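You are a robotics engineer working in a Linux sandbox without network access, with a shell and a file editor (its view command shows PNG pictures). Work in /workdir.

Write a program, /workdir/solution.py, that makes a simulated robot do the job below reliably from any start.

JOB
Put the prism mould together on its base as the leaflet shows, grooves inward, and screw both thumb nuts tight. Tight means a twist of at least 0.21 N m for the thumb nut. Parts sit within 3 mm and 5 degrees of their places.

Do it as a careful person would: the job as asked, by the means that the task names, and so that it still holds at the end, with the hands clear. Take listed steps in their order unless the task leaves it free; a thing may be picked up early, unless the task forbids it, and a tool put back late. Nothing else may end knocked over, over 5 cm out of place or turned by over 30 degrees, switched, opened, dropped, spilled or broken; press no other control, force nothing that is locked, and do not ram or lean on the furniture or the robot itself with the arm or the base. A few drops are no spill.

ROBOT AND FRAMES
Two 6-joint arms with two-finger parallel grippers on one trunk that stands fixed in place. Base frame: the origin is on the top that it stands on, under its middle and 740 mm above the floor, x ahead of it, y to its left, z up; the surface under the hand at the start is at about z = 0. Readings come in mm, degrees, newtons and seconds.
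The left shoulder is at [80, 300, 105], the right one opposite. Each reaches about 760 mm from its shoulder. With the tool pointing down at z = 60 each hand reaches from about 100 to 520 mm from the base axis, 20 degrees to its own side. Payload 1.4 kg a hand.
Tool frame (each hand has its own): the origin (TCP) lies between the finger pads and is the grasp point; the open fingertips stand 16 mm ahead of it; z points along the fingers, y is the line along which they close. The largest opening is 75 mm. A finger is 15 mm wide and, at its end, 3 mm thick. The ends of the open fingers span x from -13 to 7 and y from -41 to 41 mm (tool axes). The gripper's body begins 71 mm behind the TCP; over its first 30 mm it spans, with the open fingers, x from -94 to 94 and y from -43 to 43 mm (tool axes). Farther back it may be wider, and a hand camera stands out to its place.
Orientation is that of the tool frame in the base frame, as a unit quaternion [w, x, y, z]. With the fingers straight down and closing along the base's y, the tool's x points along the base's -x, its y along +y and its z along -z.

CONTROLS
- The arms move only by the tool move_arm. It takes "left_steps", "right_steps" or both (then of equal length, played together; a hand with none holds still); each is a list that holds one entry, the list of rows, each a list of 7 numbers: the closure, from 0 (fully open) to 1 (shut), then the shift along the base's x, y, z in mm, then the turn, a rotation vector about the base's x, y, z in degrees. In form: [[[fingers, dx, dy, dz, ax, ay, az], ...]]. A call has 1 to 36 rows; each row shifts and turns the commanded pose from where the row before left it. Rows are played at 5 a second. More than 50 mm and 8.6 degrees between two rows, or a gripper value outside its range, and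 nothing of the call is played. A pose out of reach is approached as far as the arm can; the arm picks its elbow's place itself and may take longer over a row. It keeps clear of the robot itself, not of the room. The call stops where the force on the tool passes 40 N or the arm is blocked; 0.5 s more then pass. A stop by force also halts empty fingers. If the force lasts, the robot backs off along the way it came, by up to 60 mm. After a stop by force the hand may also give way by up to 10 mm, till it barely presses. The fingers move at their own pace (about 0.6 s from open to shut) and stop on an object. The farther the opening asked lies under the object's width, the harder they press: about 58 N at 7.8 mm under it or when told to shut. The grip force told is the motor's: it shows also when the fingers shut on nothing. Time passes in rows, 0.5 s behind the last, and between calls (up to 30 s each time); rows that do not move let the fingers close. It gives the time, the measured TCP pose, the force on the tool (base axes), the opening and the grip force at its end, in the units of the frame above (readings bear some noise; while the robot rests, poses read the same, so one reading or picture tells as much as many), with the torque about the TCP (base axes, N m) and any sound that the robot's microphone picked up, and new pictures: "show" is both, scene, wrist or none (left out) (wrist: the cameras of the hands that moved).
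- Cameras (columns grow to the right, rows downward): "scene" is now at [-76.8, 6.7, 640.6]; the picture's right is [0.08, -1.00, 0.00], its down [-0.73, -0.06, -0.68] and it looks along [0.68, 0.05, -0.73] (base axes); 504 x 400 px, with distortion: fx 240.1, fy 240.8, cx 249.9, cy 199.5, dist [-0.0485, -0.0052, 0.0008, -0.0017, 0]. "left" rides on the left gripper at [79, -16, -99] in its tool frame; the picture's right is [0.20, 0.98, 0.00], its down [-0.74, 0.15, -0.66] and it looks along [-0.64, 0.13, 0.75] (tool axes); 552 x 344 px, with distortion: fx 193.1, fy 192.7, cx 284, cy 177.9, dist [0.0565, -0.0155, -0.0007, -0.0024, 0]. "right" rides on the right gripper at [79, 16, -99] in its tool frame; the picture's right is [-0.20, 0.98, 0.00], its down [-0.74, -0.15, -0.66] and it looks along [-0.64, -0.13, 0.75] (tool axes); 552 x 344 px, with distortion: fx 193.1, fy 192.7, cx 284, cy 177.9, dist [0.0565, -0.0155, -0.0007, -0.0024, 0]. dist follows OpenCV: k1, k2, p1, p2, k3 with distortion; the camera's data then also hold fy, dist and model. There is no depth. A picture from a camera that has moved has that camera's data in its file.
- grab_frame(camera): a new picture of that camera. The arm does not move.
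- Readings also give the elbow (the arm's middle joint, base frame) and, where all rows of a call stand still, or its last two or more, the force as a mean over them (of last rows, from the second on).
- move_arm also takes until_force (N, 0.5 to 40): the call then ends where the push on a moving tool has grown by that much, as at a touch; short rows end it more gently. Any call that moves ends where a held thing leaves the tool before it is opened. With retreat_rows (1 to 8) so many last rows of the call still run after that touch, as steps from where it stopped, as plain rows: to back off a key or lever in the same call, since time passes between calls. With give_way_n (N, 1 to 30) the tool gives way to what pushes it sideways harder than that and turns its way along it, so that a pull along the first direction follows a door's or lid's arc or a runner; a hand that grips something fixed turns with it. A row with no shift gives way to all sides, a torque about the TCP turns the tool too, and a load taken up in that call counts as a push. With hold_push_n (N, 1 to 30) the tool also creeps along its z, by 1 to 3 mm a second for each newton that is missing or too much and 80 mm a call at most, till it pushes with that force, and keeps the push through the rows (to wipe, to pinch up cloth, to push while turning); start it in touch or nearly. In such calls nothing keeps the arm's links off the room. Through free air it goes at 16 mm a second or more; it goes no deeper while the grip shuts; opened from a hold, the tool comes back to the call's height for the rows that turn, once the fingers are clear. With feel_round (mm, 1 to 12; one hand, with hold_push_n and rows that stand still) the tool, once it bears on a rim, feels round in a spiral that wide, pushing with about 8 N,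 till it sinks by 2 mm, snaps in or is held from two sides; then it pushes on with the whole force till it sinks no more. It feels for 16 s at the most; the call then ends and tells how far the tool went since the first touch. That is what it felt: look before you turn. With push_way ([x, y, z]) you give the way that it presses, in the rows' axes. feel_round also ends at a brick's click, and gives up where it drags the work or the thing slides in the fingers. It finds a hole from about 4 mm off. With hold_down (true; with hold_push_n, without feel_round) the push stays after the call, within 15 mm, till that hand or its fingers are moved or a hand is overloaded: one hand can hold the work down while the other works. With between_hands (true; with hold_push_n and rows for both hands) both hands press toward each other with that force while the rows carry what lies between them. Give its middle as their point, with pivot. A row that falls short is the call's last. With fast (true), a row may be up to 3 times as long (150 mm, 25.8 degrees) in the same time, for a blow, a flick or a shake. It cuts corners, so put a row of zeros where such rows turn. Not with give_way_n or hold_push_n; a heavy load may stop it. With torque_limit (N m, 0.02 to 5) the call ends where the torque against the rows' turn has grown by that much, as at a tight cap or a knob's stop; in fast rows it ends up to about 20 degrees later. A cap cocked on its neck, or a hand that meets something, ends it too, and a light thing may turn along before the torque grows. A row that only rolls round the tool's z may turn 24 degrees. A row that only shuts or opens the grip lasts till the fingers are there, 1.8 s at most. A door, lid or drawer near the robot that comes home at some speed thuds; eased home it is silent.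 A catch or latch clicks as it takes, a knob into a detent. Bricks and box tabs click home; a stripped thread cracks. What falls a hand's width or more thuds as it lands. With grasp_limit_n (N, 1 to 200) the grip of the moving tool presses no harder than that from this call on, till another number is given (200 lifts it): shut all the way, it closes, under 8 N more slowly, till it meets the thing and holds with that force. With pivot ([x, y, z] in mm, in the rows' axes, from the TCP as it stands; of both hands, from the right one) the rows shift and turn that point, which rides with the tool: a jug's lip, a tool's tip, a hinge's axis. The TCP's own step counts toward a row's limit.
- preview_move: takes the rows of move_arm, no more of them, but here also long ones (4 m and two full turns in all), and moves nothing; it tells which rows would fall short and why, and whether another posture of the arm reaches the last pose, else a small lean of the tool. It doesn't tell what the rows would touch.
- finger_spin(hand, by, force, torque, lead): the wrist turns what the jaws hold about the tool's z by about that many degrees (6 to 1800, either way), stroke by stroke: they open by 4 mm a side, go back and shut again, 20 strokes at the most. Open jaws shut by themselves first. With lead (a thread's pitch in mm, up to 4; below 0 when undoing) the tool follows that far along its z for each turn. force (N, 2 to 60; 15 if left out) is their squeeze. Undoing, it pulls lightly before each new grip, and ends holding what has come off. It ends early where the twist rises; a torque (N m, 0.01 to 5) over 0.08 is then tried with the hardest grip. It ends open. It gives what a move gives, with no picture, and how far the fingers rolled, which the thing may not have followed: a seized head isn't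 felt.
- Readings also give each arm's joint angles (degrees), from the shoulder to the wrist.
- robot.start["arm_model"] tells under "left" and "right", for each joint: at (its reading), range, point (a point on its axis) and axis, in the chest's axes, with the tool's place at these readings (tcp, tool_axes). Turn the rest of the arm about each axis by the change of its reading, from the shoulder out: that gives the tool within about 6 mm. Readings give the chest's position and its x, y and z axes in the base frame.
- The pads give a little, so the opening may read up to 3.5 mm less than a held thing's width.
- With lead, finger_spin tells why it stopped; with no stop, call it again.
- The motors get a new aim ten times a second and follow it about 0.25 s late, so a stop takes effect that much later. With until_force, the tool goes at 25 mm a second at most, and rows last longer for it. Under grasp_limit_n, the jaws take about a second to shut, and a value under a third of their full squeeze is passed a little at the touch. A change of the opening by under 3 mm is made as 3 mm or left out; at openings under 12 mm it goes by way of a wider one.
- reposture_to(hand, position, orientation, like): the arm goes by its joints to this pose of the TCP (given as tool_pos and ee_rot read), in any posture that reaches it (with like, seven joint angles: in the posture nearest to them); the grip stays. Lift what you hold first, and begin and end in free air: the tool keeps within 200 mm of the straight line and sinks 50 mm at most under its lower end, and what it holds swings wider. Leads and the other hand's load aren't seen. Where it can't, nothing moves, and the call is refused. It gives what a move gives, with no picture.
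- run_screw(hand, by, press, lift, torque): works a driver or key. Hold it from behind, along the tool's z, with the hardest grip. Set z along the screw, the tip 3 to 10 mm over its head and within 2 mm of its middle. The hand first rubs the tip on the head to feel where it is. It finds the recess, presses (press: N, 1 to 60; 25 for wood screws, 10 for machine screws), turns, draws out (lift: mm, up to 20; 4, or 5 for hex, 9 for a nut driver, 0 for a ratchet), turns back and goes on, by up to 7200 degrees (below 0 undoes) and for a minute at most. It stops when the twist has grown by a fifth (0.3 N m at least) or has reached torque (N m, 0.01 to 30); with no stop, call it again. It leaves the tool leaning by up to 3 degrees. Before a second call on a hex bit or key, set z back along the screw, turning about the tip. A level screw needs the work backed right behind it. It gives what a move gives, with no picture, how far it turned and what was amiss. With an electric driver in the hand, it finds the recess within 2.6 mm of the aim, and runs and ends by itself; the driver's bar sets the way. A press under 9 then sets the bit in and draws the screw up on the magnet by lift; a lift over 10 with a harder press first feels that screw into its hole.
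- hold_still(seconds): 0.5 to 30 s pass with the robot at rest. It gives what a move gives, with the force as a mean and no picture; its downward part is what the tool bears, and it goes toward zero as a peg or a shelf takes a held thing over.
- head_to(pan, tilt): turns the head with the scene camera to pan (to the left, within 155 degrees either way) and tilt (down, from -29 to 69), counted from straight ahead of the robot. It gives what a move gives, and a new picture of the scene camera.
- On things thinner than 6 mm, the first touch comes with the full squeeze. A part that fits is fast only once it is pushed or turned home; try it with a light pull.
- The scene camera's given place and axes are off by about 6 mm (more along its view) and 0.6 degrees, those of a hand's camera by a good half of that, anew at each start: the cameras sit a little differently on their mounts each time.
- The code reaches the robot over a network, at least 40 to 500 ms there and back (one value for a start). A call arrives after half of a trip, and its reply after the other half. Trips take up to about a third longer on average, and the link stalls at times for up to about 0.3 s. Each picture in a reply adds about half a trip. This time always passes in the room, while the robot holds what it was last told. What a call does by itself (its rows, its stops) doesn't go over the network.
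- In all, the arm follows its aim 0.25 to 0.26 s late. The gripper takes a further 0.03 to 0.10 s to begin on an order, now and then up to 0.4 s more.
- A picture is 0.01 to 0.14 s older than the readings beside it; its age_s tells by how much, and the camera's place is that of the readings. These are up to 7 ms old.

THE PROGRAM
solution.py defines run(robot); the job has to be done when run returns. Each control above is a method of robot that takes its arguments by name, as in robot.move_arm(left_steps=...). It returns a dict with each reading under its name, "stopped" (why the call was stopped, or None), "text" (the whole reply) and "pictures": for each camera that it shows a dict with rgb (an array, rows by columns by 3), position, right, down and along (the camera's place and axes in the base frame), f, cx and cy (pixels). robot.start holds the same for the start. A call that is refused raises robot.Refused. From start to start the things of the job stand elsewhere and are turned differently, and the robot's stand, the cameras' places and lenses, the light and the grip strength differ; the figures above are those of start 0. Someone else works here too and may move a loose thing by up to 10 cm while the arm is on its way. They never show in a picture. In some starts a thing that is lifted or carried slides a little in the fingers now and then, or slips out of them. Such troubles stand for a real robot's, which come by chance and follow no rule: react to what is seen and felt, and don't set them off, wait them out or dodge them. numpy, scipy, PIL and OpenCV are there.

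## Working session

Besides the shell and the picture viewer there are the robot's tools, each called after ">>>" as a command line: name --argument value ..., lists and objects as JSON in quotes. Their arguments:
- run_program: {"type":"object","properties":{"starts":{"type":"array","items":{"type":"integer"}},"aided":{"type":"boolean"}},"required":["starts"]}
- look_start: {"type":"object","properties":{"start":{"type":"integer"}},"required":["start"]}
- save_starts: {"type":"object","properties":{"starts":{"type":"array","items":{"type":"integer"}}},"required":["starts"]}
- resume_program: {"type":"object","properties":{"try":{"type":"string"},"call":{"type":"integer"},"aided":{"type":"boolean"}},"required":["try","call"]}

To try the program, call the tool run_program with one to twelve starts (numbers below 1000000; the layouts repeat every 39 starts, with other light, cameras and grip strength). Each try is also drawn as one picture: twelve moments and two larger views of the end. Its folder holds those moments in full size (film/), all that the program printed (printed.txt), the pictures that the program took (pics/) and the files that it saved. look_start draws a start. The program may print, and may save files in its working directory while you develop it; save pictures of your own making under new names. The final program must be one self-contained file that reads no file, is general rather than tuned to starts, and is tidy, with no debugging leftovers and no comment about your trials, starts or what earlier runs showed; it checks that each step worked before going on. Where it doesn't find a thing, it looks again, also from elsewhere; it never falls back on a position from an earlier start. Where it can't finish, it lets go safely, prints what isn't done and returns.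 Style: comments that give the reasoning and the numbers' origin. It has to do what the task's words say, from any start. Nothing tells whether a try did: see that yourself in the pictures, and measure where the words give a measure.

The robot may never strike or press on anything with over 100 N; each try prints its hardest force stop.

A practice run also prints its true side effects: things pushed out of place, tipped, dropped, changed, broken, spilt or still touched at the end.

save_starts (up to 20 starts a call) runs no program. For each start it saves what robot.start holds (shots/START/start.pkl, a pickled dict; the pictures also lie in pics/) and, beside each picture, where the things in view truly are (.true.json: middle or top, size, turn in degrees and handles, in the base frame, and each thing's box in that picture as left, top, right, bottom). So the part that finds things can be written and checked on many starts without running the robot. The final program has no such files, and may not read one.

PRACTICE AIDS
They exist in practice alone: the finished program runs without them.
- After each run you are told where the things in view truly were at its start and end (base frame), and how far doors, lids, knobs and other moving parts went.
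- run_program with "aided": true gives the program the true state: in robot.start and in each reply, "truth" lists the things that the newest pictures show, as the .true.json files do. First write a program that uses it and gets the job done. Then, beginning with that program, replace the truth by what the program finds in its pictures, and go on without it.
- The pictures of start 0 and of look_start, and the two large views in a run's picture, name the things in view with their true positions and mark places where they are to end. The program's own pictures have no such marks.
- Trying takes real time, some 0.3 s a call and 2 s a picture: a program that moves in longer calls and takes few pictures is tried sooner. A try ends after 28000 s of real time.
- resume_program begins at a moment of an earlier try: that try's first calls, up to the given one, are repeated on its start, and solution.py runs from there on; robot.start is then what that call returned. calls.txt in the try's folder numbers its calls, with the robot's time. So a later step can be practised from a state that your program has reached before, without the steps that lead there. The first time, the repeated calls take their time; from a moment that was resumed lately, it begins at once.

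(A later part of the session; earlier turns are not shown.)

```bash
cd /workdir; cat src/c_vision.py
```

```text
# ---------------------------------------------------------------------------- the filter

class Belief:
    """Mean and covariance of everything that is not known exactly."""

    def __init__(self):
        self.x, self.P = np.zeros(0), np.zeros((0, 0))

    def add(self, sigmas):
        n, k = len(self.x), len(sigmas)
        self.x, self.P = np.r_[self.x, np.zeros(k)], np.pad(self.P, (0, k))
        self.loosen(slice(n, n + k), sigmas)
        return slice(n, n + k)

    def loosen(self, slot, sigmas, keep=1.0):
        """Keeps that share of what is known about `slot` and adds new doubt."""
        self.x[slot] *= keep
        self.P[slot, :] *= keep
        self.P[:, slot] *= keep
        self.P[slot, slot] += np.diag(np.square(sigmas))

    def posterior(self, H, weight, value):
        """Mean and covariance if H @ (x - self.x) were measured as `value`."""
        HW = H.T * weight
        P = np.linalg.solve(np.eye(len(self.x)) + self.P @ (HW @ H), self.P)
        return self.x + P @ (HW @ value), (P + P.T) / 2


class Thing:
    """A part or camera with an uncertain pose in its parent: the world (None), a hand or the base."""

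    def __init__(self, belief, kind, anchor, sigmas, parent=None, shape=None):
        self.belief, self.kind, self.anchor, self.parent = belief, kind, anchor, parent
        self.shape = shape or SHAPES.get(kind)
        self.slot = belief.add(sigmas)
        self.match, self.marks = 0.0, 0     # how well and with how many points the last picture showed it

    def frame(self, x):
        """Its pose in the world for state x, and how that moves with x (as a twist at the origin)."""
        above, G = self.parent.frame(x) if self.parent else (np.eye(4), np.zeros((6, len(x))))
        T = above @ nudge(self.anchor, x[self.slot])
        G[:, self.slot] += twist_map(T[:3, 3], above[:3, :3])
        return T, G

    @property
    def pose(self):
        return self.frame(self.belief.x)[0]

    @property
    def local(self):
        return nudge(self.anchor, self.belief.x[self.slot])

    def put(self, anchor, sigmas, parent=None):
        """Forgets the old pose for a new one."""
        self.anchor, self.parent = anchor, parent
        self.belief.loosen(self.slot, sigmas, keep=0)

    def hand_over(self, parent, sigmas):
        """Lets it ride with a new parent from here on, keeping what is known of their relation."""
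        b = self.belief
        T, G = self.frame(b.x)
        above, G_above = parent.frame(b.x) if parent else (np.eye(4), 0)
        F = np.eye(len(b.x))
        F[self.slot] = inv(twist_map(T[:3, 3], above[:3, :3])) @ (G - G_above)
        b.P, b.x[self.slot] = F @ b.P @ F.T, 0
        self.anchor, self.parent = inv(above) @ T, parent
        b.loosen(self.slot, sigmas)

    def constrain(self, local, sigmas):
        """Tells the filter that contact holds it at this pose in its parent, to within `sigmas`."""
        b = self.belief
        b.x, b.P = b.posterior(np.eye(len(b.x))[self.slot], np.power(sigmas, -2.0), step_between(self.local, local))


# ---------------------------------------------------------------------------- matching edges

def hidden_by(boxes, eye, points):
    """Which points lie behind one of the boxes (shrunk a little, so that their own edges show)."""
    rays = points - eye
    rays = 1 / np.where(np.abs(rays) < 1e-9, 1e-9, rays)[:, None]
    t0, t1 = (boxes[:, 0] + 0.45 - eye) * rays, (boxes[:, 1] - 0.45 - eye) * rays
    enter, leave = np.minimum(t0, t1).max(2), np.maximum(t0, t1).min(2)
    return ((enter < leave) & (enter < 1) & (leave > 0)).any(1)


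def channels_of(rgb):
    r, g, b = cv2.split(cv2.GaussianBlur(rgb.astype(np.float32), (0, 0), 0.5))
    return np.dstack([(r + g + b) / 3, 2 * g - r - b, b - r])


def edge_strength(gradient, change, other=0.35):
    """The expected change counts in full; any other change counts less, since light varies."""
    size = norm(gradient, axis=-1)
    return np.where(change.any(-1), np.maximum((gradient * change).sum(-1), other * size), size)


class EdgeMaps(dict):
    """By (sector, *change): a map, 0 to 1, of the edges whose normal points into that sixteenth of the circle."""

    def __init__(self, channels, blocked, other=0.35):
        smooth = cv2.GaussianBlur(channels, (0, 0), 0.8)
        self.du, self.dv, self.blocked = cv2.Sobel(smooth, -1, 1, 0) / 4, cv2.Sobel(smooth, -1, 0, 1) / 4, blocked
        self.other = other

    def __missing__(self, key):
        sector, *change = key
        c, s = np.float32([np.cos(sector * np.pi / 8), np.sin(sector * np.pi / 8)])
        across, along = c * self.du + s * self.dv, c * self.dv - s * self.du
        clear = np.maximum(edge_strength(across, np.float32(change), self.other) - norm(along, axis=2), 0)
        self[key] = cv2.dilate(clear ** 2 / (clear ** 2 + 50) * (self.blocked == 0), np.ones((3, 3)))
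        return self[key]


def sectors(normals):
    return np.round(np.arctan2(normals[:, 1], normals[:, 0]) / (np.pi / 8)).astype(int) % 16


class Marks:
    """The edge points that a picture should show: owner, edge, world point, pixel, normal, change."""

    def __init__(self, **columns):
        self.__dict__.update(columns)

    def __len__(self):
        return len(self.owner)

    def only(self, which):
        return Marks(**{name: column[which] for name, column in vars(self).items()})


Fit = namedtuple('Fit', 'x P marks trust score')


class View:
    """One picture, with the camera that took it and the things that may be in it."""

    def __init__(self, picture, camera, things):
        self.camera, self.things, self.belief = camera, things, camera.belief
        self.focal = np.array([picture['f'], picture['fy']])
        self.centre = np.array([picture['cx'], picture['cy']]) - 0.5    # pixel centres are integers here
        self.dist = picture['dist']
        self.rgb = picture['rgb']
        self.channels = channels_of(self.rgb)
        self.blocked = np.zeros(self.rgb.shape[:2], np.uint8)
        self.maps = EdgeMaps(self.channels, self.blocked)

    def project(self, points):
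        """Pixels of points in camera axes; those far outside the lens model land off the picture."""
        depth = np.maximum(points[..., 2], 1e-3)
        x, y = points[..., 0] / depth, points[..., 1] / depth
        k1, k2, p1, p2, _ = self.dist
        r = np.minimum(x * x + y * y, 3.6)
        gain = 1 + r * (k1 + r * k2)
        u, v = x * gain + 2 * p1 * x * y + p2 * (r + 2 * x * x), y * gain + p1 * (r + 2 * y * y) + 2 * p2 * x * y
        return np.clip(np.stack([u, v], -1), -20, 20) * self.focal + self.centre

    def block(self, points, margin):
        """Leaves out the part of the picture that a convex piece (in camera axes) covers."""
        outline = cv2.convexHull(self.project(points).round().astype(np.int32))
        cv2.fillConvexPoly(self.blocked, outline, 1)
        cv2.polylines(self.blocked, [outline], True, 1, 2 * margin + 1)

    def free(self, pixels):
        height, width = self.blocked.shape
        u, v = np.moveaxis(pixels.round().astype(int), -1, 0)
        inside = (u > 3) & (u < width - 4) & (v > 4) & (v < height - 4)
        return inside & (self.blocked[v.clip(0, height - 1), u.clip(0, width - 1)] == 0)

    def marks(self, wanted, x, spacing=3.0):
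        """The visible edge points of the wanted things for state x, about `spacing` pixels apart."""
        eye = self.camera.frame(x)[0]
        poses = {thing: thing.frame(x)[0] for thing in {*self.things, *wanted}}
        columns = []
        for i, thing in enumerate(wanted):
            s, T = thing.shape, inv(eye) @ poses[thing]
            sight = inv(T)[:3, 3] - s.point
            side = np.cross(s.along, sight)
            side /= norm(side, axis=1, keepdims=True) + 1e-9
            level = np.cross(side, s.along) / norm(s.along, axis=1, keepdims=True)
            sine = np.minimum(np.abs(s.radius) / ((sight * level).sum(1) + 1e-9), 0.99)[:, None]
            point = s.point + s.radius[:, None] * side * np.sqrt(1 - sine ** 2) + np.abs(s.radius)[:, None] * sine * level
            pixel = self.project(carry(T, point))
            along = self.project(carry(T, point + s.along)) - pixel
            length = norm(along, axis=1) + 1e-9
            normal = along[:, ::-1] * (-1, 1) / length[:, None]
            normal[((self.project(carry(T, point + 0.1 * s.inward)) - pixel) * normal).sum(1) < 0] *= -1
            keep = ~s.face.any(1) | ((s.face * sight).sum(1) > 0.05 * norm(sight, axis=1))
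            keep &= np.arange(len(pixel)) * 0.618 % 1 < length / spacing      # thins them out evenly
            if thing.kind != 'fingers':
                keep &= self.free(pixel)
            # Edges against the floor have shadows and mirror images beside them.
            slack = np.hypot(0.2, (s.slack + 0.25 * ~s.change.any(1) * (s.radius == 0)) * self.focal[0] / norm(sight, axis=1))
            columns.append([c[keep] for c in (np.full(len(pixel), i), s.edge + 1000 * i,
                                              carry(poses[thing], point), pixel, normal, s.change, slack)])
        m = Marks(**dict(zip(('owner', 'edge', 'point', 'pixel', 'normal', 'change', 'slack'),
                             map(np.concatenate, zip(*columns)))))
        for thing in self.things:
            back = inv(poses[thing])
            m = m.only(~hidden_by(thing.shape.boxes, carry(back, eye[:3, 3]), carry(back, m.point)))
        return m

    def slopes(self, wanted, m, x):
        """How far each mark moves along its normal, in pixels, per unit of the state."""
        eye, G_eye = self.camera.frame(x)
        g = np.stack([((self.project(carry(inv(eye), m.point + 0.01 * e)) - m.pixel) * m.normal).sum(1) / 0.01
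                      for e in np.eye(3)], 1)
        rows, H = np.c_[g, np.cross(m.point, g) * RAD], np.zeros((len(m), len(x)))
        for i, thing in enumerate(wanted):
            H[m.owner == i] = rows[m.owner == i] @ (thing.frame(x)[1] - G_eye)
        return H

    def edges(self, m, reach):
        """Offsets and strengths of the four clearest edges along each mark's normal."""
        offsets = np.arange(-reach - 1.5, reach + 1.6, 0.5)
        profile = 0
        for k in (-1, 0, 1):
            at = m.pixel[:, None] + offsets[:, None] * m.normal[:, None] + k * (m.normal[:, None, ::-1] * (-1, 1))
            profile += cv2.remap(self.channels, at.astype(np.float32), None, cv2.INTER_CUBIC,
                                 borderMode=cv2.BORDER_REPLICATE) / 3
        g = edge_strength((profile[:, 4:] + profile[:, 3:-1] - profile[:, 1:-3] - profile[:, :-4]) / 3,
                          m.change[:, None])
        before, here, after = g[:, :-2], g[:, 1:-1], g[:, 2:]
        peak = np.where((here > before) & (here >= after) & (here > 2), here, 0)
        where = offsets[3:-3] + np.clip(0.25 * (before - after) / np.minimum(before - 2 * here + after, -1e-6), -1, 1)
        best = np.argsort(-peak, 1)[:, :4]
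        return np.take_along_axis(where, best, 1), np.take_along_axis(peak, best, 1)

    def fit(self, wanted, x, reaches):
        """Pulls the things' edges onto the picture's, from ever closer, starting at state x."""
        b = self.belief
        expected = len(self.marks(wanted, b.x))
        for reach in reaches:
            m = self.marks(wanted, x)
            if not len(m):
                return Fit(b.x, b.P, m, np.zeros(0), 0.0)
            H, start, each = self.slopes(wanted, m, x), x, np.arange(len(m))
            offset, strength = self.edges(m, reach)
            merit = strength ** 2 / (strength ** 2 + 25) * (strength / (strength.max(1, keepdims=True) + 1e-6)) ** 0.7
            for width in (reach / 2, reach / 3, reach / 3.5):
                score = merit * np.exp(-0.5 * ((offset - (H @ (x - start))[:, None]) / width) ** 2)
                pick = score.argmax(1)
                trust = score[each, pick] / (score[each, pick] + 0.1)
                # A point is good to 0.3 px, but a whole edge can be off by its slack, however long it is.
                weight = trust / (0.3 ** 2 + m.slack ** 2 * np.bincount(m.edge, trust)[m.edge]) / max(1, width) ** 2
                value = offset[each, pick] + H @ (start - b.x)
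                x, P = b.posterior(H, weight, value)
        moved = H @ (x - b.x)
        surprise = moved * weight @ (value - moved)     # the squared distance from the belief, in its sigmas
        # A state gains nothing by bringing more edges into sight.
        return Fit(x, P, m, trust, (trust - 0.3).mean() * min(len(m), expected) - 0.25 * surprise)

    def guesses(self, group, count):
        """States to start a fit from: the best of a grid over what is most in doubt. Also that doubt in pixels."""
        b = self.belief
        m = self.marks(group, b.x)
        m = m.only(slice(None, None, 1 + len(m) // 250))
        if len(m) < 8:
            return [b.x], 0.0
        values, vectors = np.linalg.eigh(b.P)
        root = vectors * np.sqrt(np.maximum(values, 0))
        slopes = self.slopes(group, m, b.x) @ root
        ways = np.linalg.svd(slopes, full_matrices=False)[2][:4]
        # Sliding along a bar moves only a few marks, so the spread is taken from those that move most.
        spread = np.percentile(np.abs(slopes @ ways.T), 92, axis=0) + 1e-6
        if spread.max() < 1.2:
            return [b.x], spread.max()
        pitch = 2.0
        while np.prod(2 * (3 * spread // pitch) + 1) > 12000:
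            pitch *= 1.15
        grid = np.array(list(itertools.product(*(np.arange(-n, n + 1) for n in 3 * spread // pitch))))
        grid = grid[norm(grid * pitch / spread, axis=1) < 3.6]
        steps = grid * pitch / spread @ ways @ root.T

        eye, G_eye = self.camera.frame(b.x)
        pivot = m.point.mean(0)
        move = steps @ (inv(twist_map(pivot)) @ (group[0].frame(b.x)[1] - G_eye)).T
        moved = (m.point - pivot) @ turn(move[:, 3:]).transpose(0, 2, 1) + pivot + move[:, None, :3]
        u, v = np.moveaxis(self.project(carry(inv(eye), moved)).round().astype(int), -1, 0)
        u, v = u.clip(0, self.rgb.shape[1] - 1), v.clip(0, self.rgb.shape[0] - 1)
        sector = sectors(m.normal)
        groups, group = np.unique(np.c_[np.where(m.change.any(1), sector, sector % 8), m.change], axis=0, return_inverse=True)
        score = np.zeros(len(steps))
        for k, key in enumerate(groups):
            near = cv2.GaussianBlur(self.maps[tuple(key)], (0, 0), 0.7 * pitch)
            score += near[v[:, group.ravel() == k], u[:, group.ravel() == k]].sum(1)
        chosen = []
        for _ in range(count):
            chosen.append(score.argmax())
            score[np.abs(grid - grid[chosen[-1]]).max(1) < 2.5] = -1
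        return [b.x + steps[k] for k in dict.fromkeys(chosen)], spread.max()

    def best_fit(self, group):
        starts, doubt = self.guesses(group, 5)
        reaches = (8, 5, 3, 2) if doubt > 12 else (5, 3, 2) if doubt > 1.2 else (3, 2)
        best = max((self.fit(group, x, reaches) for x in starts), key=lambda fit: fit.score)
        while doubt > 1.2:      # edges that were out of reach at first may be caught from there
            again = self.fit(group, best.x, reaches)
            if again.score < best.score + 2:
                break
            best = again
        return best

    def face(self, thing):
        """Turns a thing end for end if it fits the picture better that way; gives whether it did."""
        anchor = thing.anchor
        score = self.best_fit([thing]).score
        thing.anchor = anchor @ upright(yaw=180)
        other = self.best_fit([thing]).score
        print('      face', round(score, 1), round(other, 1))
        if other <= score:
            thing.anchor = anchor
        return other > score

    def correct(self, groups, jolts=(), enough=0.45):
        """Corrects the belief by the groups of things whose edges are found; gives the things in these.

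        A group moves with its first thing. `jolts` tells, for such things as may have been pushed or
        have slid, by how much that might be.
        """
        b, found = self.belief, []
        x, P = b.x.copy(), b.P.copy()
        # Which edge is which gets settled group by group, best seen first; then all count together.
        for group in sorted(groups, key=lambda g: -len(self.marks(g, x)) * (1 + 3 * (g[0].kind == 'base'))):
            first = group[0]
            fit, jolt = self.best_fit(group), np.zeros(6)
            if first in jolts:
                calm = b.P.copy()
                b.loosen(first.slot, jolts[first])
                other, b.P = self.best_fit(group), calm
                if other.score > fit.score + 3 + 0.02 * len(fit.marks):
                    print('      jolt', first.kind, other.x[first.slot] - b.x[first.slot], round(fit.score, 1), round(other.score, 1))
                    fit, jolt = other, jolts[first]
            for i, thing in enumerate(group):
                trust = fit.trust[fit.marks.owner == i]
                thing.marks, thing.match = len(trust), trust.sum() / max(len(trust), 1)
            if len(fit.marks) >= 12 and fit.trust.mean() > enough:
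                found += group
                b.x, b.P = fit.x.copy(), fit.P.copy()
                P[first.slot, first.slot] += np.diag(np.square(jolt))
        start, b.x, b.P = b.x, x, P
        if found:
            b.x, b.P = self.fit(found, start, (2.5, 2))[:2]
        return found
```

```bash
cd /workdir; cat src/ca_search.py src/d_arm.py
```

```text
# ---------------------------------------------------------------------------- finding parts

# A part's top as pictures show it: the change across its rim, the score that its rim gets at least,
# and, as logarithms of ratios to the table's green, its least brightness and its range of red over blue.
Looks = namedtuple('Looks', 'count change score brightness tint')
LOOKS = {
    'base': Looks(1, (0, -2, 0), 0.55, -0.45, (-0.12, 0.12)),
    'hopper': Looks(1, (1, 0, 1), 0.6, -0.6, (-0.9, -0.25)),
    'plate': Looks(2, (0.7, 0, -0.7), 0.7, -0.45, (0.13, 0.4)),
    'wall': Looks(4, (0.7, 0, 0), 0.78, -0.1, (-0.15, 0.13)),
    'nut': Looks(2, (0.5, 0, -0.7), 0.7, -0.5, (0.45, 1.5)),
    'collar': Looks(2, (0.5, 0, 0), 0.8, 0.25, (-0.15, 0.2)),
}


class Search:
    """Looks all over the table, in one view, for parts whose places are unknown."""
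    CELL = 2.0
    X, Y = np.meshgrid(np.arange(20, 540, CELL), np.arange(-560, 580, CELL))     # what the arms can reach

    def __init__(self, view):
        self.view = view
        rgb, free = self.plan(0)
        r, g, b = (rgb[free] + 1.0).T
        self.table = np.median(rgb[free][(g * g > 1.22 * r * b) & (g > 60)], 0)

    def cover(self, things):
        """What a known part fills in the picture is no other part. Others may stand on the base, though."""
        for thing in things:
            for box in thing.shape.boxes[int(thing.kind == 'base'):]:
                self.view.block(carry(inv(self.view.camera.pose) @ thing.pose, corners(*box.T)), 1)

    def sample(self, points):
        """The picture's colours at a grid of world points, and which of these points are in view."""
        pixels = self.view.project(carry(inv(self.view.camera.pose), points))
        return cv2.remap(self.view.rgb, pixels.astype(np.float32), None, cv2.INTER_LINEAR), self.view.free(pixels)

    def plan(self, height):
        """The picture as it would be from straight above, if all things were that high."""
        return self.sample(np.dstack([self.X, self.Y, np.full_like(self.X, height)]))

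    def compare(self, rgb):
        """Brightness and tint (see LOOKS) of colours, and whether they are about as green as the table."""
        r, g, b = np.moveaxis(np.log((rgb + 1.0) / self.table), -1, 0)
        return (r + g + b) / 3, r - b, (2 * g - r - b > -0.12) & (np.abs(r - b) < 0.3)

    def around(self, shape, T, inset):
        """Compares the colours at a distance inside the rim of a part's top (negative: outside)."""
        return self.compare(self.sample(carry(T, shape.point[shape.top] + inset * shape.inward[shape.top])[None])[0])

    def outlines(self, shape, change):
        """Yields the scores and poses at which the rim of a shape's top shows in the plan, best first."""
        rim = shape.top[::1 + len(shape.top) // 70]
        points, reach = shape.point[rim], norm(shape.point[rim, :2], axis=1).max()
        rgb, free = self.plan(points[0, 2] + TRAY_FLOOR / 2)
        maps, pad = EdgeMaps(channels_of(rgb), ~free, other=0), int(reach / self.CELL) + 2
        # What is hidden counts as a third of an edge, so a part may be hidden in part but not wholly.
        maps = [np.pad(np.where(free, maps[(sector, *change)], 0.33), pad) for sector in range(16)]
        best, yaws = np.zeros((2, *free.shape))
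        for yaw in np.arange(0, shape.period, 5 / reach / RAD):     # steps that move its ends by 5 mm
            R, score = turn((0, 0, yaw)), 0
            for (u, v, _), k in zip(np.round(points @ R.T / self.CELL).astype(int) + pad, sectors(shape.inward[rim] @ R.T)):
                score += maps[k][v:v + free.shape[0], u:u + free.shape[1]]
            yaws[score > best], best = yaw, np.maximum(score, best)
        smooth = cv2.GaussianBlur(best, (0, 0), 1)       # has its peaks in the middle of flat tops
        while True:
            k = np.unravel_index(smooth.argmax(), smooth.shape)
            T = upright(self.X[k], self.Y[k], TRAY_FLOOR / 2, yaws[k])
            yield best[k] / len(rim), T
            away = np.abs(carry(inv(T), np.dstack([self.X, self.Y, self.X])))[..., :2]
            smooth[(away < np.abs(points[:, :2]).max(0) + 10).all(2)] = 0

    def find(self, kind):
        """Yields the poses of parts of this kind, the clearest first, on the table or in a tray."""
        shape, looks = SHAPES[kind], LOOKS[kind]
        for score, T in itertools.islice(self.outlines(shape, looks.change), 25):
            brightness, tint, _ = map(np.median, self.around(shape, T, 2.5))
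            beside, _, green = self.around(shape, T, -12)
            if (score > looks.score and brightness > looks.brightness and looks.tint[0] < tint < looks.tint[1]
                    and np.percentile(beside, 70) < 0.3):        # brighter than that is the leaflet's paper
                yield upright(*T[:2, 3], 0 if kind == 'base' or green.mean() > 0.6 else TRAY_FLOOR, yaw_of(T))

    def meeting_place(self):
        """A bare spot between the arms. Nearer than 130 mm to the mast, the robot won't let a hand go."""
        room = self.CELL * cv2.distanceTransform(cv2.medianBlur(np.uint8(self.compare(self.plan(0)[0])[2]), 5), cv2.DIST_L2, 3)
        worth = np.minimum(room, 40) - 0.3 * np.abs(self.X - 150) - 0.1 * np.abs(self.Y) - 99 * (self.X < 130)
        k = np.unravel_index(worth.argmax(), worth.shape)
        return upright(self.X[k], self.Y[k])

# ---------------------------------------------------------------------------- the arms

JOINTS = [0, 1, 3, 4, 5, 6]     # the third of the seven joint readings is a dummy
SHOULDER, WRIST = 1, 3          # pitch joints; the wrist's limit bounds the reach with fingers down
NO_LOAD = np.zeros(3), 0.0      # centre in tool axes, weight in newtons


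class Arm:
    """One arm: where its tool truly is, and how to get it to a true pose in spite of its friction."""

    # Per joint, from comparing readings with pictures of the base.
    OFFSET = (0.8, 0.8, 1.2, 3.0, 3.0, 2.5)             # spread of the constant reading errors
    WANDER = np.array([0.05, 0.06, 0.08, 0.12, 0.12, 0.12])      # the part that changes with posture
    FLEX = np.array([0.47, 0.08, 0.02, 0.11, 0.08, 0.11])        # share of its lag that the reading doesn't show
    FRICTION = (0.55, 1.3, 1.1, 0.8, 0.85, 0.65)        # how far a moving joint trails its aim
    STICTION = np.array([0.15, 0.5, 0.4, 0.4, 0.25, 0.2])       # a shorter step may not break it loose
    COMPLIANCE = np.array([0.7, 0.7, 0.65, 7, 7.5, 7])  # degrees that it yields to a load of 1 N m

    def __init__(self, robot, name, belief):
        self.robot, self.name, self.belief = robot, name, belief
        start = robot.start
        model, chest = start['arm_model'][name], np.array(start['chest position'])
        self.home, self.range = np.array(model['at'])[JOINTS], np.array(model['range'])[JOINTS]
        self.points, self.axes = np.array(model['point'])[JOINTS] + chest, np.array(model['axis'])[JOINTS]
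        self.axes /= norm(self.axes, axis=1, keepdims=True)
        self.home_pose = pose(np.array(model['tcp']) + chest, turn(turn_vector(np.array(model['tool_axes']).T)))
        self.side = np.sign(self.points[0, 1])
        self.clockwise = np.sign(self.axes[5] @ self.home_pose[:3, 2])      # the sense of the last joint

        self.offset, self.shift = belief.add(self.OFFSET), belief.add((10, 10, 8))
        self.sag, self.flex = belief.add((0.4, 0.4, 0.4)), belief.add((0.05, 0.02, 0.02, 0.03, 0.03, 0.03))
        self.wander = belief.add(self.WANDER)

        self.reading = self.aim = self.read_joints(start)
        self.joints, self.lag = self.reading, np.zeros(6)
        self.opening, self.closure = start[name + '_grip_width'], 0.0
        self.held, self.load, self.idle_twist = None, NO_LOAD, 0.1
        # A joint rests anywhere in a band about its aim. Its middle and half width are learnt on the way.
        self.band = np.c_[np.zeros(6), self.FRICTION]
        self.band_doubt = np.tile(np.diag([0.2 ** 2, 0.2 ** 2]), (6, 1, 1))

        mount = inv(self.read_pose(start)) @ camera_pose(start['pictures'][name])
        self.camera = Thing(belief, 'camera', mount, (3.3, 2.2, 3.3, 0.3, 0.3, 0.3), self)
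        self.fingers = Thing(belief, 'fingers', np.eye(4), np.zeros(6), self, finger_shape(np.sign(mount[1, 3])))

    # ---- kinematics

    def forward(self, q):
        """Tool poses for a stack of joint angles, and their Jacobians at the tool."""
        q = np.atleast_2d(q)
        R, p = np.tile(np.eye(3), (len(q), 1, 1)), np.zeros((len(q), 3))
        points, axes = [], []
        for point, axis, angle in zip(self.points, self.axes, (q - self.home).T):
            points.append(R @ point + p)
            axes.append(R @ axis)
            R = R @ turn(np.outer(angle, axis))
            p = points[-1] - R @ point
        T = np.tile(np.eye(4), (len(q), 1, 1))
        T[:, :3, :3], T[:, :3, 3] = R @ self.home_pose[:3, :3], R @ self.home_pose[:3, 3] + p
        axes, levers = np.stack(axes, 2), T[:, :3, 3:] - np.stack(points, 2)
        return T, np.concatenate([np.cross(axes, levers, axis=1) * RAD, axes], 1)

    def inverse(self, goals, q, lean=False):
        """Joint angles for a stack of poses. With `lean`, the tool tilts where the wrist would hit its limit."""
        q = np.tile(q, (len(goals), 1)) if np.ndim(q) == 1 else q.copy()
        for _ in range(40):
            T, J = self.forward(q)
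            error = np.c_[goals[:, :3, 3] - T[:, :3, 3], turn_vector(goals[:, :3, :3] @ T[:, :3, :3].transpose(0, 2, 1))]
            step = np.linalg.solve(J, error[..., None])[..., 0]
            if lean:
                way = np.linalg.solve(J, np.c_[np.zeros((len(q), 3)), J[:, 3:, WRIST]][..., None])[..., 0]
                excess = q[:, WRIST] + step[:, WRIST] - self.limits()[WRIST, 1] - self.errors(self.belief.x, q)[:, WRIST] + 0.5
                step -= way * (np.maximum(excess, 0) / way[:, WRIST])[:, None]
            q += step * np.minimum(1, 15 / (np.abs(step).max(1, keepdims=True) + 1e-9))
            if np.abs(step).max() < 2e-3:
                break
        return q

    def limits(self):
        """The robot refuses aims within 2 degrees of a limit, and the aim runs ahead by the friction."""
        return self.range + (3.8, -3.8)

    def weight_levers(self, q):
        """Lever of the hand's weight about the three pitch joints, in units of 300 mm."""
        return self.forward(q)[1][:, 2, 1:4] / (300 * RAD)

    def errors(self, x, q):
        """True joint angles minus `joints`, for a stack of postures."""
        errors = np.tile(x[self.offset] + x[self.wander] + x[self.flex] * self.lag, (len(np.atleast_2d(q)), 1))
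        errors[:, 1:4] += x[self.sag] * self.weight_levers(q)
        return errors

    def frame(self, x):
        """The tool's true pose for state x, and how that moves with x (see Thing.frame)."""
        (T,), (J,) = self.forward(self.joints + self.errors(x, self.joints))
        T[:3, 3] += x[self.shift]
        J, G = twist_map(T[:3, 3]) @ J, np.zeros((6, len(x)))
        G[:, self.offset] = G[:, self.wander] = J
        G[:, self.flex], G[:, self.sag] = J * self.lag, J[:, 1:4] * self.weight_levers(self.joints)
        G[:3, self.shift] = np.eye(3)
        return T, G

    @property
    def pose(self):
        return self.frame(self.belief.x)[0]

    def joints_for(self, poses, lean=False):
        """The values of `joints` that put the tool truly at these poses."""
        x = self.belief.x
        q = self.inverse(pose(-x[self.shift]) @ np.array(poses), self.joints, lean)
        q[:, 5] = (q[:, 5] + 180) % 360 - 180
        return q - self.errors(x, q)

    def poses_at(self, q):
        return pose(self.belief.x[self.shift]) @ self.forward(q + self.errors(self.belief.x, q))[0]

    def room(self, poses):
        """For each pose, how many degrees the joint nearest to its limit has left (negative: out of reach)."""
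        q, limits = self.joints_for(poses), self.limits()
        room = np.minimum(q - limits[:, 0], limits[:, 1] - q).min(1)
        return np.where(norm((self.poses_at(q) - poses)[:, :3, 3], axis=1) < 1, room, -99)

    # ---- readings

    def read_pose(self, reply):
        w, *xyz = reply[self.name + '_ee_rot']
        return pose(reply[self.name + '_tool_pos'], Rotation.from_quat([*xyz, w]).as_matrix())

    def read_joints(self, reply):
        """Joint readings come in steps of 0.1 degrees, 0.7 mm at the tool; the pose reading refines them."""
        q = np.array(reply[self.name + '_joint angles'])[JOINTS]
        (T,), (J,) = self.forward(q)
        return q + np.linalg.solve(J.T @ J + np.eye(6), J.T @ step_between(T, self.read_pose(reply)))

    def take_in(self, reply):
        self.reply, self.opening = reply, reply[self.name + '_grip_width']
        self.reading = self.read_joints(reply)
        lag = self.reading - self.aim
        joints = self.reading + self.FLEX * lag
        keep = np.exp(-norm(joints - self.joints) / 50)
        jolt = np.hypot(0.01, 0.06 * np.minimum(np.abs(lag - self.lag), 1))
        self.belief.loosen(self.wander, np.hypot(self.WANDER * np.sqrt(1 - keep ** 2), jolt), keep)
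        self.band_doubt += np.diag([0.02 ** 2 + (1 - keep) * 0.15 ** 2, 0.01 ** 2 + (1 - keep) * 0.07 ** 2])
        self.joints, self.lag = joints, lag

    def middle(self, q):
        """For a stack of postures, how far from them the aim must lie to carry the load and push no way."""
        T, J = self.forward(q)
        centre, weight = self.load
        lift = J[:, 2] / RAD + np.cross(J[:, 3:].transpose(0, 2, 1), (T[:, :3, :3] @ centre)[:, None])[..., 2]
        return self.band[:, 0] + self.COMPLIANCE * weight * lift / 1000

    def learn_band(self, heading, shortfall):
        """A joint that has just moved freely has stopped at the trailing edge of its band."""
        for j in np.flatnonzero(heading):
            h, P = np.array([1, heading[j]]), self.band_doubt[j]
            gain = P @ h / (h @ P @ h + 0.13 ** 2)
            self.band[j] += gain * np.clip(shortfall[j], -0.7, 0.7)
            self.band_doubt[j] = P - np.outer(gain, h @ P)

    # ---- moving

    def send(self, aims, rest=1, **options):
        """Plays joint aims as rows of move_arm. Gives False if a torque limit ended that early."""
        poses, rows = self.forward(np.array([self.aim, *aims]))[0], []
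        for a, b in zip(poses, poses[1:]):
            step = step_between(a, b)
            n = int(max(norm(step[:3]) / 48, norm(step[3:]) / 8.3)) + 1      # a row may be 50 mm, 8.6 degrees
            rows += [[self.closure, *(step / n).tolist()]] * n
        rows += [[self.closure, 0, 0, 0, 0, 0, 0]] * rest
        for i in range(0, len(rows), 36):
            reply = self.robot.move_arm(**{self.name + '_steps': [rows[i:i + 36]]}, **options)
            stop = reply['stopped'] or 'out of reach' in reply['text'] and 'a pose was out of reach'
            if stop:
                print('STOP', self.name, stop, reply[self.name + '_torque'], reply[self.name + '_joint angles'])
                self.find_aim(reply)
                if 'torque_limit' in options and 'torque' in stop:
                    return False
                raise Trouble(stop)
        self.aim = aims[-1] if len(aims) else self.aim
        self.take_in(reply)
        return True

    def find_aim(self, reply):
        """After a stop the robot's aim isn't known, so it is set anew to where the arm stands."""
        self.aim = self.read_joints(reply) + self.band[:, 0]
        self.aim = self.aim.clip(*(self.range + (2.5, -2.5)).T)
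        T = self.forward(self.aim)[0][0]
        *xyz, w = Rotation.from_matrix(T[:3, :3]).as_quat().tolist()
        self.take_in(self.robot.reposture_to(hand=self.name, position=T[:3, 3].tolist(), orientation=[w, *xyz],
                                             like=reply[self.name + '_joint angles']))

    def follow(self, path, free=True, **options):
        """Leads the joints along `path`, aiming ahead of each by its friction.

        A joint left at the edge of its band slips on later, so in `free` air the aim ends in the middle.
        """
        start = at = turned_at = self.joints
        heading, aims = np.zeros(6), []
        for q, middle in zip(path, self.middle(np.array(path))):
            way = np.where(np.abs(q - at) > 0.02, np.sign(q - at), 0)
            turned_at = np.where(way * heading < 0, at, turned_at)
            heading, at = np.where(way, way, heading), np.where(way, q, at)
            aims.append(at + middle + heading * self.band[:, 1])
        aims += [aims[-1]] + [at + middle] * free
        done = self.send(np.clip(aims, *(self.range + (2.2, -2.2)).T), rest=0, **options)
        if done and free:
            moved = np.abs(at - turned_at) > np.where(turned_at == start, self.STICTION, 0.45)
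            self.learn_band(heading * moved, at - self.joints)
        self.last = at - start, at - self.joints
        return done

    def line(self, start, goal, speed):
        """Joint angles along a straight line between two true poses."""
        step = step_between(start, goal)
        return self.joints_for([nudge(start, step * u) for u in easing(max(norm(step[:3]), 4 * norm(step[3:])), speed)], True)

    def swing(self, start, goal, speed):
        """Joint angles between two true poses, each joint turning evenly, so none passes its limit."""
        a, b = self.joints_for([start, goal], True)
        return a + np.outer(easing(np.max(np.abs(b - a) * (6, 6, 6, 4, 4, 4)), speed), b - a)

    def move(self, goal, speed=100.0, free=True):
        return self.follow(self.line(self.pose, goal, speed), free)

    def inch(self, goal, point, reach, hover, tolerance):
        """A short move after which `sink` would take `point` (tool axes) exactly where `goal` puts it.

        Friction makes every joint that is set moving stop about 0.1 degrees off, so only those are
        moved that gain more than they risk. `reach` is how far the load sticks out from the point.
        Gives False, without moving, if that is so within `tolerance` at about `hover` above the goal.
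        """
        wanted, J = self.joints_for([goal], True)[0] - self.joints, self.jacobian(point)
        sideways = (J - np.outer(J[:, SHOULDER], J[2] / J[2, SHOULDER])) * np.c_[[1, 1, 0, 0.5, 0.5, 0.05 + reach * RAD]]
        best, lowest = np.zeros(6), norm(sideways @ wanted) ** 2
        if lowest > tolerance ** 2:
            lowest = np.inf
            for chosen in map(np.array, itertools.product((False, True), repeat=6)):
                if chosen.any() and not chosen[SHOULDER]:
                    step = np.zeros(6)
                    step[chosen] = np.linalg.lstsq(sideways[:, chosen], sideways @ wanted, rcond=None)[0]
                    cost = norm(sideways @ (wanted - step)) ** 2 + norm(sideways * chosen * np.hypot(0.1, 0.04 * step)) ** 2
                    if cost < lowest and step[WRIST] <= max(self.limits()[WRIST, 1] - self.joints[WRIST], 0):
                        best, lowest = step, cost
        too_low = hover - J[2] @ (best - wanted)
        if abs(too_low) > 2:
            best[SHOULDER] = too_low / J[2, SHOULDER]
        if best.any():
            # A step too short to break a joint loose gets a run-up.
            run_up = self.joints - np.sign(best) * 0.5 * (np.abs(best) < self.STICTION)
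            self.follow([run_up] * (2 if (run_up != self.joints).any() else 0) + [self.joints + best / 2, self.joints + best])
        return bool(best.any())

    def sink(self, point, depth):
        """Lowers `point` by the shoulder alone: however that joint sticks and slips, the way is the same."""
        step = np.eye(6)[SHOULDER] * -depth / self.jacobian(point)[2, SHOULDER]
        self.follow(self.joints + np.outer((0.25, 0.5, 0.75, 1), step), free=False)

    def roll(self, angle):
        """Turns the aim clockwise about the fingers, leaving their push on what they hold as it is."""
        self.send(self.inverse(self.forward(self.aim)[0] @ upright(yaw=angle), self.aim))

    def twist(self):
        """The clockwise torque, in N m, that the hand is read to exert about the vertical."""
        return self.reply[self.name + '_torque'][2]

    def jacobian(self, point):
        (T,), (J,) = self.forward(self.joints)
        return np.vstack([J[:3] + np.cross(J[3:].T, T[:3, :3] @ point).T * RAD, J[3:]])

    def picture(self):
        """A picture from the hand's camera, with readings of the same moment."""
        reply = self.robot.move_arm(show='wrist', **{self.name + '_steps': [[[self.closure, 0, 0, 0, 0, 0, 0]]]})
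        self.take_in(reply)
        return reply['pictures'][self.name]

    def relax(self):
        """Moves the aim to the middle of the band, so that the arm neither creeps nor pushes."""
        self.send(self.joints + self.middle(self.joints), rest=0)

    def set_opening(self, opening, **options):
        self.closure = float(np.clip(1 - opening / FULL_OPENING, 0, 1))
        self.send([], rest=2, **options)


def camera_pose(picture):
    return pose(picture['position'], turn(turn_vector(np.c_[picture['right'], picture['down'], picture['along']])))



def easing(length, speed):
    """Shares of a way, one for each row of 0.2 s, that start and end gently."""
    n = int(np.ceil(length / (0.2 * speed) * 1.3 + 0.01))
    u = np.arange(1, n + 1) / n
    return u - 0.5 * np.sin(2 * np.pi * u) / (2 * np.pi)
```

```bash
cd /workdir; sed -n 1,290p src/f_job.py
```

```text
# ---------------------------------------------------------------------------- ways to hold a part

def grip(x, y, z, yaw, lean):
    """A tool pose in a part's frame; `lean` tilts the hand toward its camera's side."""
    return upright(x, y, z, yaw) @ FINGERS_DOWN @ pose(rotation=turn((0, -lean, 0)))


def bar_grips(shifts, leans, x=0.0, top=WALL_HEIGHT, yaws=(0,)):
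    """Grips across a bar, 8 mm under its top and shifted along it toward the camera, with costs."""
    return [(upright(x, yaw=yaw) @ grip(-shift, 0, top - 8, 0, lean), cost + abs(lean - leans[0]) / 10)
            for yaw in yaws for shift, cost in shifts.items() for lean in leans]


class Handling:
    def __init__(self, weight, width, spare, grips, turns, entry, end=(0, 0, 0)):
        self.weight = weight    # from how far it pulls the arm down
        self.width = width      # between the pads
        self.spare = spare      # room left on each side while the fingers go down over it
        self.grips = grips      # tool poses in the part's frame, with costs
        self.turns = turns      # turns about its upright axis that leave it the same
        self.entry = entry      # how far above its seat it meets what guides it
        self.end = end          # one of the two points of its underside that have to go in


ANY_TURN = range(0, 360, 10)
HANDLING = {
    # The fingers must pass beside the stud, so a plate is held 17 mm past its middle.
    'plate': Handling(7.2, 12, 9, bar_grips({-17: 0, 45: 4}, (0, -5, 5, 10, 15, 20), yaws=(0, 180)), [0], FENCE_TOP - BASE_TOP, (95, 0, 0)),
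    # Held toward the camera, a wall shows it the end that goes into the groove.
    'wall': Handling(5.2, 10, 9, bar_grips({20: 0, 10: 0.5, 30: 0.5, 0: 1.5}, (5, 0, 10, 15, 20, 25, 30)), [0, 180], WALL_HEIGHT, (83, 0, 0)),
    'hopper': Handling(5.5, 5, 9, bar_grips({15: 0, 0: 0.5, 30: 1}, (20, 10, 15, 25, 30, 35, 40), 25, HOPPER_HEIGHT, (90, -90)),
                       [0, 180], STUD_TOP - BASE_TOP - WALL_HEIGHT, (0, STUD_Y, 0)),
    # The fingertips stand 16 mm ahead of the tool's origin, so they end 3 mm above a ring's underside.
    'collar': Handling(0.5, 22, 8, [(grip(0, 0, 20, 0, lean), lean / 10) for lean in (0, 10, 20)], ANY_TURN,
                       STUD_TOP - BASE_TOP - WALL_HEIGHT - EAR_HEIGHT),
    'nut': Handling(0.7, 27.5, 8, [(grip(0, 0, 19, 0, 0), 0)], ANY_TURN,
                    STUD_TOP - BASE_TOP - WALL_HEIGHT - EAR_HEIGHT - COLLAR_HEIGHT - THREAD),
}

# What may have happened to a thing since it was last seen (see View.correct).
PUSHED = (6, 6, 0, 0, 0, 3)             # on the table
SLID = (4, 0.1, 4, 0.3, 4, 0.3)         # between the pads, in tool axes
SHIFTED = (4, 2, 3, 1.5, 2, 1)          # on the base
TWIST = 0.45            # N m above what is read while the nut runs free: the 0.21 asked, and room for error
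ROUND_NUT = 44.0        # the opening at which the fingers go round a nut
NUT_SEAT = BASE_TOP + WALL_HEIGHT + EAR_HEIGHT + COLLAR_HEIGHT
MAST = corners([0], [0], range(0, 300, 20))     # the robot keeps its hands about 55 mm from this line
SCREWED = (0, 0, 3, 0, 0, 0)            # on a stud
PLAY = (0.6, 0.6, 0.02, 0.1, 0.1, 0.3)  # what a seat leaves open


# ---------------------------------------------------------------------------- the job

class Job:
    def __init__(self, robot):
        self.robot, self.belief = robot, Belief()
        self.left, self.right = self.arms = [Arm(robot, name, self.belief) for name in ('left', 'right')]
        self.scene = Thing(self.belief, 'camera', camera_pose(robot.start['pictures']['scene']), (5, 4, 5, 0.4, 0.4, 0.4))
        self.parts = [Thing(self.belief, kind, np.eye(4), np.zeros(6)) for kind in LOOKS for _ in range(LOOKS[kind].count)]
        self.base, self.lost = self.parts[0], set(self.parts)
        self.placed, self.origins = {}, {}      # the parts by their steps; where each was taken from
        self.out, self.meeting_place = set(self.arms), None       # the arms that are not parked
        for arm in self.arms:
            View(robot.start['pictures'][arm.name], arm.camera, []).correct([[arm.fingers]])

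    @property
    def things(self):
        """The parts whose places are known."""
        return [part for part in self.parts if part not in self.lost and part.parent not in self.lost]

    def other(self, arm):
        return self.right if arm is self.left else self.left

    # ---- seeing

    def view(self, arm):
        view = View(arm.picture(), arm.camera, self.things)
        for piece in gripper_pieces(arm.opening):
            view.block(carry(inv(arm.camera.local), piece), 3)
        return view

    def look(self, arm, jolts=()):
        """Takes a picture with this hand and corrects the belief; gives the things that it showed."""
        for thing in self.things:
            if thing.parent is None:
                self.belief.loosen(thing.slot, (0.05, 0.05, 0, 0, 0, 0.02))
        mould = [self.base, *self.placed.values()]
        groups = [mould] + [[thing] for thing in self.things if thing not in mould]
        groups = [group for group in groups if norm(group[0].pose[:2, 3] - arm.pose[:2, 3]) < 160 + 40 * (group is mould)]
        if arm.opening > FULL_OPENING - 0.6 and arm.closure == 0:
            groups.append([arm.fingers])
        return self.view(arm).correct(groups, jolts)

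    def see(self, arm, jolts):
        """A look that has to show all these things."""
        found = self.look(arm, jolts)
        for thing in jolts:
            if thing not in found or thing.marks > 15 and thing.match < 0.45:
                if thing.parent is self.base and thing not in self.placed.values():
                    self.lost.add(thing)
                raise Trouble(f'the {thing.kind} is not where it was expected')

    def search(self, view):
        """Takes up those of the lost parts that this view shows."""
        search, b = Search(view), self.belief
        search.cover(self.things)
        for kind in LOOKS:
            for part, T in zip([part for part in self.parts if part in self.lost and part.kind == kind], search.find(kind)):
                if part is self.base:       # it looks the same both ways round, but the parts on it are counted from one end
                    T = T @ upright(yaw=180 * (T[:3, 0] @ part.pose[:3, 0] < 0))
                elif self.base not in self.lost and (np.abs((inv(self.base.pose) @ T)[:2, 3]) < BASE_SIZE).all():
                    T = lifted(T, BASE_TOP - T[2, 3])
                self.lost.remove(part)
                view.things = self.things
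                part.put(T, (4, 4, 0, 0, 0, 2))
                if kind == 'plate':
                    view.face(part)
                # Fitted from a wide doubt, its place gets tied to the camera's error.
                b.loosen(part.slot, (15, 15, 0.02 if part is self.base else 0.3, 0.01, 0.01, 0))
                b.x, b.P = view.fit([part], b.x, (2.5, 2))[:2]
                b.loosen(part.slot, (1.5, 1.5, 0, 0, 0, 0.7))
                search.cover(self.things)
                print('found', kind, part.pose[:3, 3], round(yaw_of(part.pose), 1))
        return search

    def survey(self):
        """Finds all loose parts afresh, with the arms out of the way; the hands look for what stays hidden."""
        self.park(*self.arms)
        self.lost |= {part for part in self.parts if part.parent is None}
        picture = self.robot.grab_frame(camera='scene')['pictures']['scene']
        self.meeting_place = self.search(View(picture, self.scene, self.things)).meeting_place()
        for arm in self.arms:
            if self.base not in self.lost:      # the base's known shape shows how far the arm's readings are off
                self.look_from(arm, self.base.pose @ upright(-50, 60 * arm.side))
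                self.see(arm, {self.base: PUSHED})
        for pan, arm in itertools.product((0, -45, 45, -75), self.arms):
            if self.lost:
                self.look_from(arm, self.beside(arm, pan))
                self.look(arm)
                self.search(self.view(arm))
        if self.lost:
            raise Trouble('not found: ' + ', '.join(sorted(part.kind for part in self.lost)))

    def look_from(self, arm, spot):
        self.park(self.other(arm))
        arm.closure = 0.0
        self.travel(arm, lifted(spot, 135) @ FINGERS_DOWN)

    # ---- keeping clear

    def clearance(self, arm, poses, opening, without=None, load=None):
        """Distance, at each tool pose, between the hand (with its load) and the other parts' edges."""
        housing = carry(arm.camera.local, corners((-21, 21), (-21, 21), (-25, 0)))
        pieces = gripper_pieces(opening) + [housing]
        if load:
            pieces += [carry(load.local, corners(*box.T)) for box in load.shape.boxes]
        hulls = [np.unique(ConvexHull(piece).equations.round(3), axis=0) for piece in pieces]
        others = [thing for thing in self.things if thing not in (without, load)]
        points = np.vstack([MAST] + [carry(thing.pose, thing.shape.point[::2]) for thing in others])
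        radii = np.concatenate([np.full(len(MAST), 55.0)] + [np.abs(thing.shape.radius[::2]) for thing in others])
        result = []
        for T in poses:
            near = norm(points - T[:3, 3], axis=1) < 190
            local = carry(inv(T), points[near])
            result.append(min(((local @ hull[:, :3].T + hull[:, 3]).max(1) - radii[near]).min(initial=99) for hull in hulls))
        return np.array(result)

    def travel(self, arm, goal):
        """Goes up, across and down to `goal`, as low as leaves 15 mm of room on the way across."""
        start = arm.pose
        for height in np.arange(max(start[2, 3], goal[2, 3]), 260, 10):
            a, b = lifted(start, height - start[2, 3]), lifted(goal, height - goal[2, 3])
            across = arm.swing(a, b, 200)
            if self.clearance(arm, arm.poses_at(across), arm.opening, load=arm.held).min() > 15:
                break
        self.out.add(arm)
        arm.follow([*arm.line(start, a, 100), *across, *arm.line(b, goal, 100)])

    def beside(self, arm, pan):
        """A spot on the table near the arm's foot, turned outward by `pan` from straight ahead."""
        return pose(arm.points[0] * (1, 1, 0)) @ upright(yaw=pan * arm.side) @ upright(215)

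    def park(self, *arms):
        """Swings the hands out to their own sides, where they hide little and are in no one's way."""
        for arm in arms:
            if arm in self.out:
                self.travel(arm, lifted(self.beside(arm, 45), 135) @ FINGERS_DOWN)
                self.out.remove(arm)

    # ---- choosing a grip

    def strain(self, arm, part, poses, rise, opening):
        """Cost of working at each tool pose: joints near their limits, the hand near other things."""
        poses = np.array(poses)
        room = np.minimum(arm.room(poses), arm.room(lifted(poses, rise)))
        cost = np.maximum(4 - room, 0) + 10 * np.maximum(-room, 0)
        gap = self.clearance(arm, poses[room > -6], opening, without=part)
        cost[room > -6] += 0.5 * np.maximum(6 - gap, 0) + 5 * np.maximum(1.5 - gap, 0)
        return cost + np.abs(arm.joints_for(poses)[:, 5]) / 100

    def choose(self, arm, part, goal, rise):
        """The grip, and the turns of the part and of its goal, with which both ends are easiest."""
        how, costs = HANDLING[part.kind], []
        for T, up, spare in ((part.pose, 45, how.spare), (goal, rise, 3)):
            poses = [T @ upright(yaw=yaw) @ hold for hold, _ in how.grips for yaw in how.turns]
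            costs.append(self.strain(arm, part, poses, up, how.width + 2 * spare).reshape(len(how.grips), -1))
        total = costs[0].min(1) + costs[1].min(1) + [cost for _, cost in how.grips]
        k = total.argmin()
        print('choose', arm.name, part.kind, k, costs[0][k].min(), costs[1][k].min())
        over = part.shape.boxes[:, 1, 2].max() - how.grips[k][0][2, 3] + 16
        return Plan(total[k], arm, how.grips[k][0], over, how.turns[costs[0][k].argmin()], how.turns[costs[1][k].argmin()])

    # ---- picking up

    def grasp(self, arm, part, force=200):
        arm.set_opening(0, grasp_limit_n=force)
        print('  closed', arm.opening, arm.reply[arm.name + '_grip_force'])
        if not -4 < arm.opening - HANDLING[part.kind].width < 2:
            raise Trouble(f'the fingers closed to {arm.opening:.0f} mm on the {part.kind}')

    def hover(self, part, plan):
        """Goes over a part and finds it from close by. Gives False if it faces the other way than planned."""
        arm, b = plan.arm, self.belief
        part.anchor = part.anchor @ upright(yaw=plan.pick_turn)
        self.park(self.other(arm))
        arm.closure = 0.0
        self.travel(arm, lifted(part.pose @ plan.hold, plan.over + 35))
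        if part.kind in ('plate', 'wall'):      # pushed lengthwise, most of its edges would still match
            along = np.r_[25 * part.local[:2, 0], np.zeros(4)]
            b.P[part.slot, part.slot] += np.outer(along, along)
        self.see(arm, {part: PUSHED})
        return not (part.kind == 'plate' and self.view(arm).face(part))

    def pick(self, part, plan):
        how, arm, hold, over = HANDLING[part.kind], plan.arm, plan.hold, plan.over
        arm.closure = 1 - (how.width + 2 * how.spare) / FULL_OPENING
        arm.move(lifted(part.pose @ hold, over + 6), speed=60)
        self.see(arm, {part: PUSHED})
        arm.move(part.pose @ hold, speed=50)
        self.see(arm, {part: PUSHED})
        for _ in range(4):
            if not arm.inch(part.pose @ hold, np.zeros(3), 40, hover=0, tolerance=1.0):
                break
        print('  grasp miss', step_between(arm.pose, part.pose @ hold))
        self.grasp(arm, part)
        if part.parent is None:
            self.origins[part] = part.pose
        # The pads centre it and square it up; along them it stays as it stood.
        part.hand_over(arm, (0.4, 3, 0.3, 2, 0.3, 2))
        part.constrain(inv(hold), (99, 0.3, 99, 0.6, 99, 0.4))
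        arm.held, arm.load = part, (carry(part.local, (0, 0, part.shape.boxes[:, 1, 2].max() / 2)), how.weight)
        arm.band_doubt[:, 0, 0] += (0.03 * how.weight) ** 2
        arm.move(lifted(arm.pose, 25), speed=50)
        self.see(arm, {part: SLID})
        print('  held', step_between(inv(hold), part.local), arm.reply[arm.name + '_force'])

    # ---- putting down

    def heights(self, part, goal):
        """How far the two ends of the part's underside are above their places."""
        ends = np.outer((1, -1), HANDLING[part.kind].end)
        return (carry(part.pose, ends) - carry(goal, ends))[:, 2]

    def over(self, arm, goal, height):
        """The tool pose that has the held part at `height` above its goal."""
        return lifted(goal, height) @ inv(arm.held.local)

    def line_up(self, arm, goal, entry):
        """Inches the held part over the mouth of its seat; gives how far that shifted it."""
        part, before = arm.held, arm.held.pose
        for tolerance in (0.5, 0.5, 0.5, 0.6, 0.6, 0.7, 0.7, 0.8, 0.9, 1.0):
            if not arm.inch(self.over(arm, goal, entry), part.local[:3, 3], norm(HANDLING[part.kind].end), 5, tolerance):
                break
            print('     inch', step_between(lifted(goal, entry), part.pose), 'step', arm.last[0], 'short', arm.last[1])
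        return norm(step_between(before, part.pose)[:3])

    def insert(self, arm, part, seat):
        """Lowers the held part into its seat, a function that gives its pose on the base."""
        how = HANDLING[part.kind]
        jolts = {self.base: PUSHED, part: SLID}

        def goal():
            return self.base.pose @ seat()

        aside = upright(15, -12 * np.sign(seat()[1, 3])) if part.kind == 'plate' else np.eye(4)
        self.travel(arm, self.over(arm, self.base.pose @ aside @ seat(), how.entry + 28))
        self.belief.loosen(part.slot, (0.7, 0.1, 0.7, 0.2, 0.7, 0.1))
        self.see(arm, jolts)
        arm.move(self.over(arm, goal(), how.entry + 7), speed=40)
```

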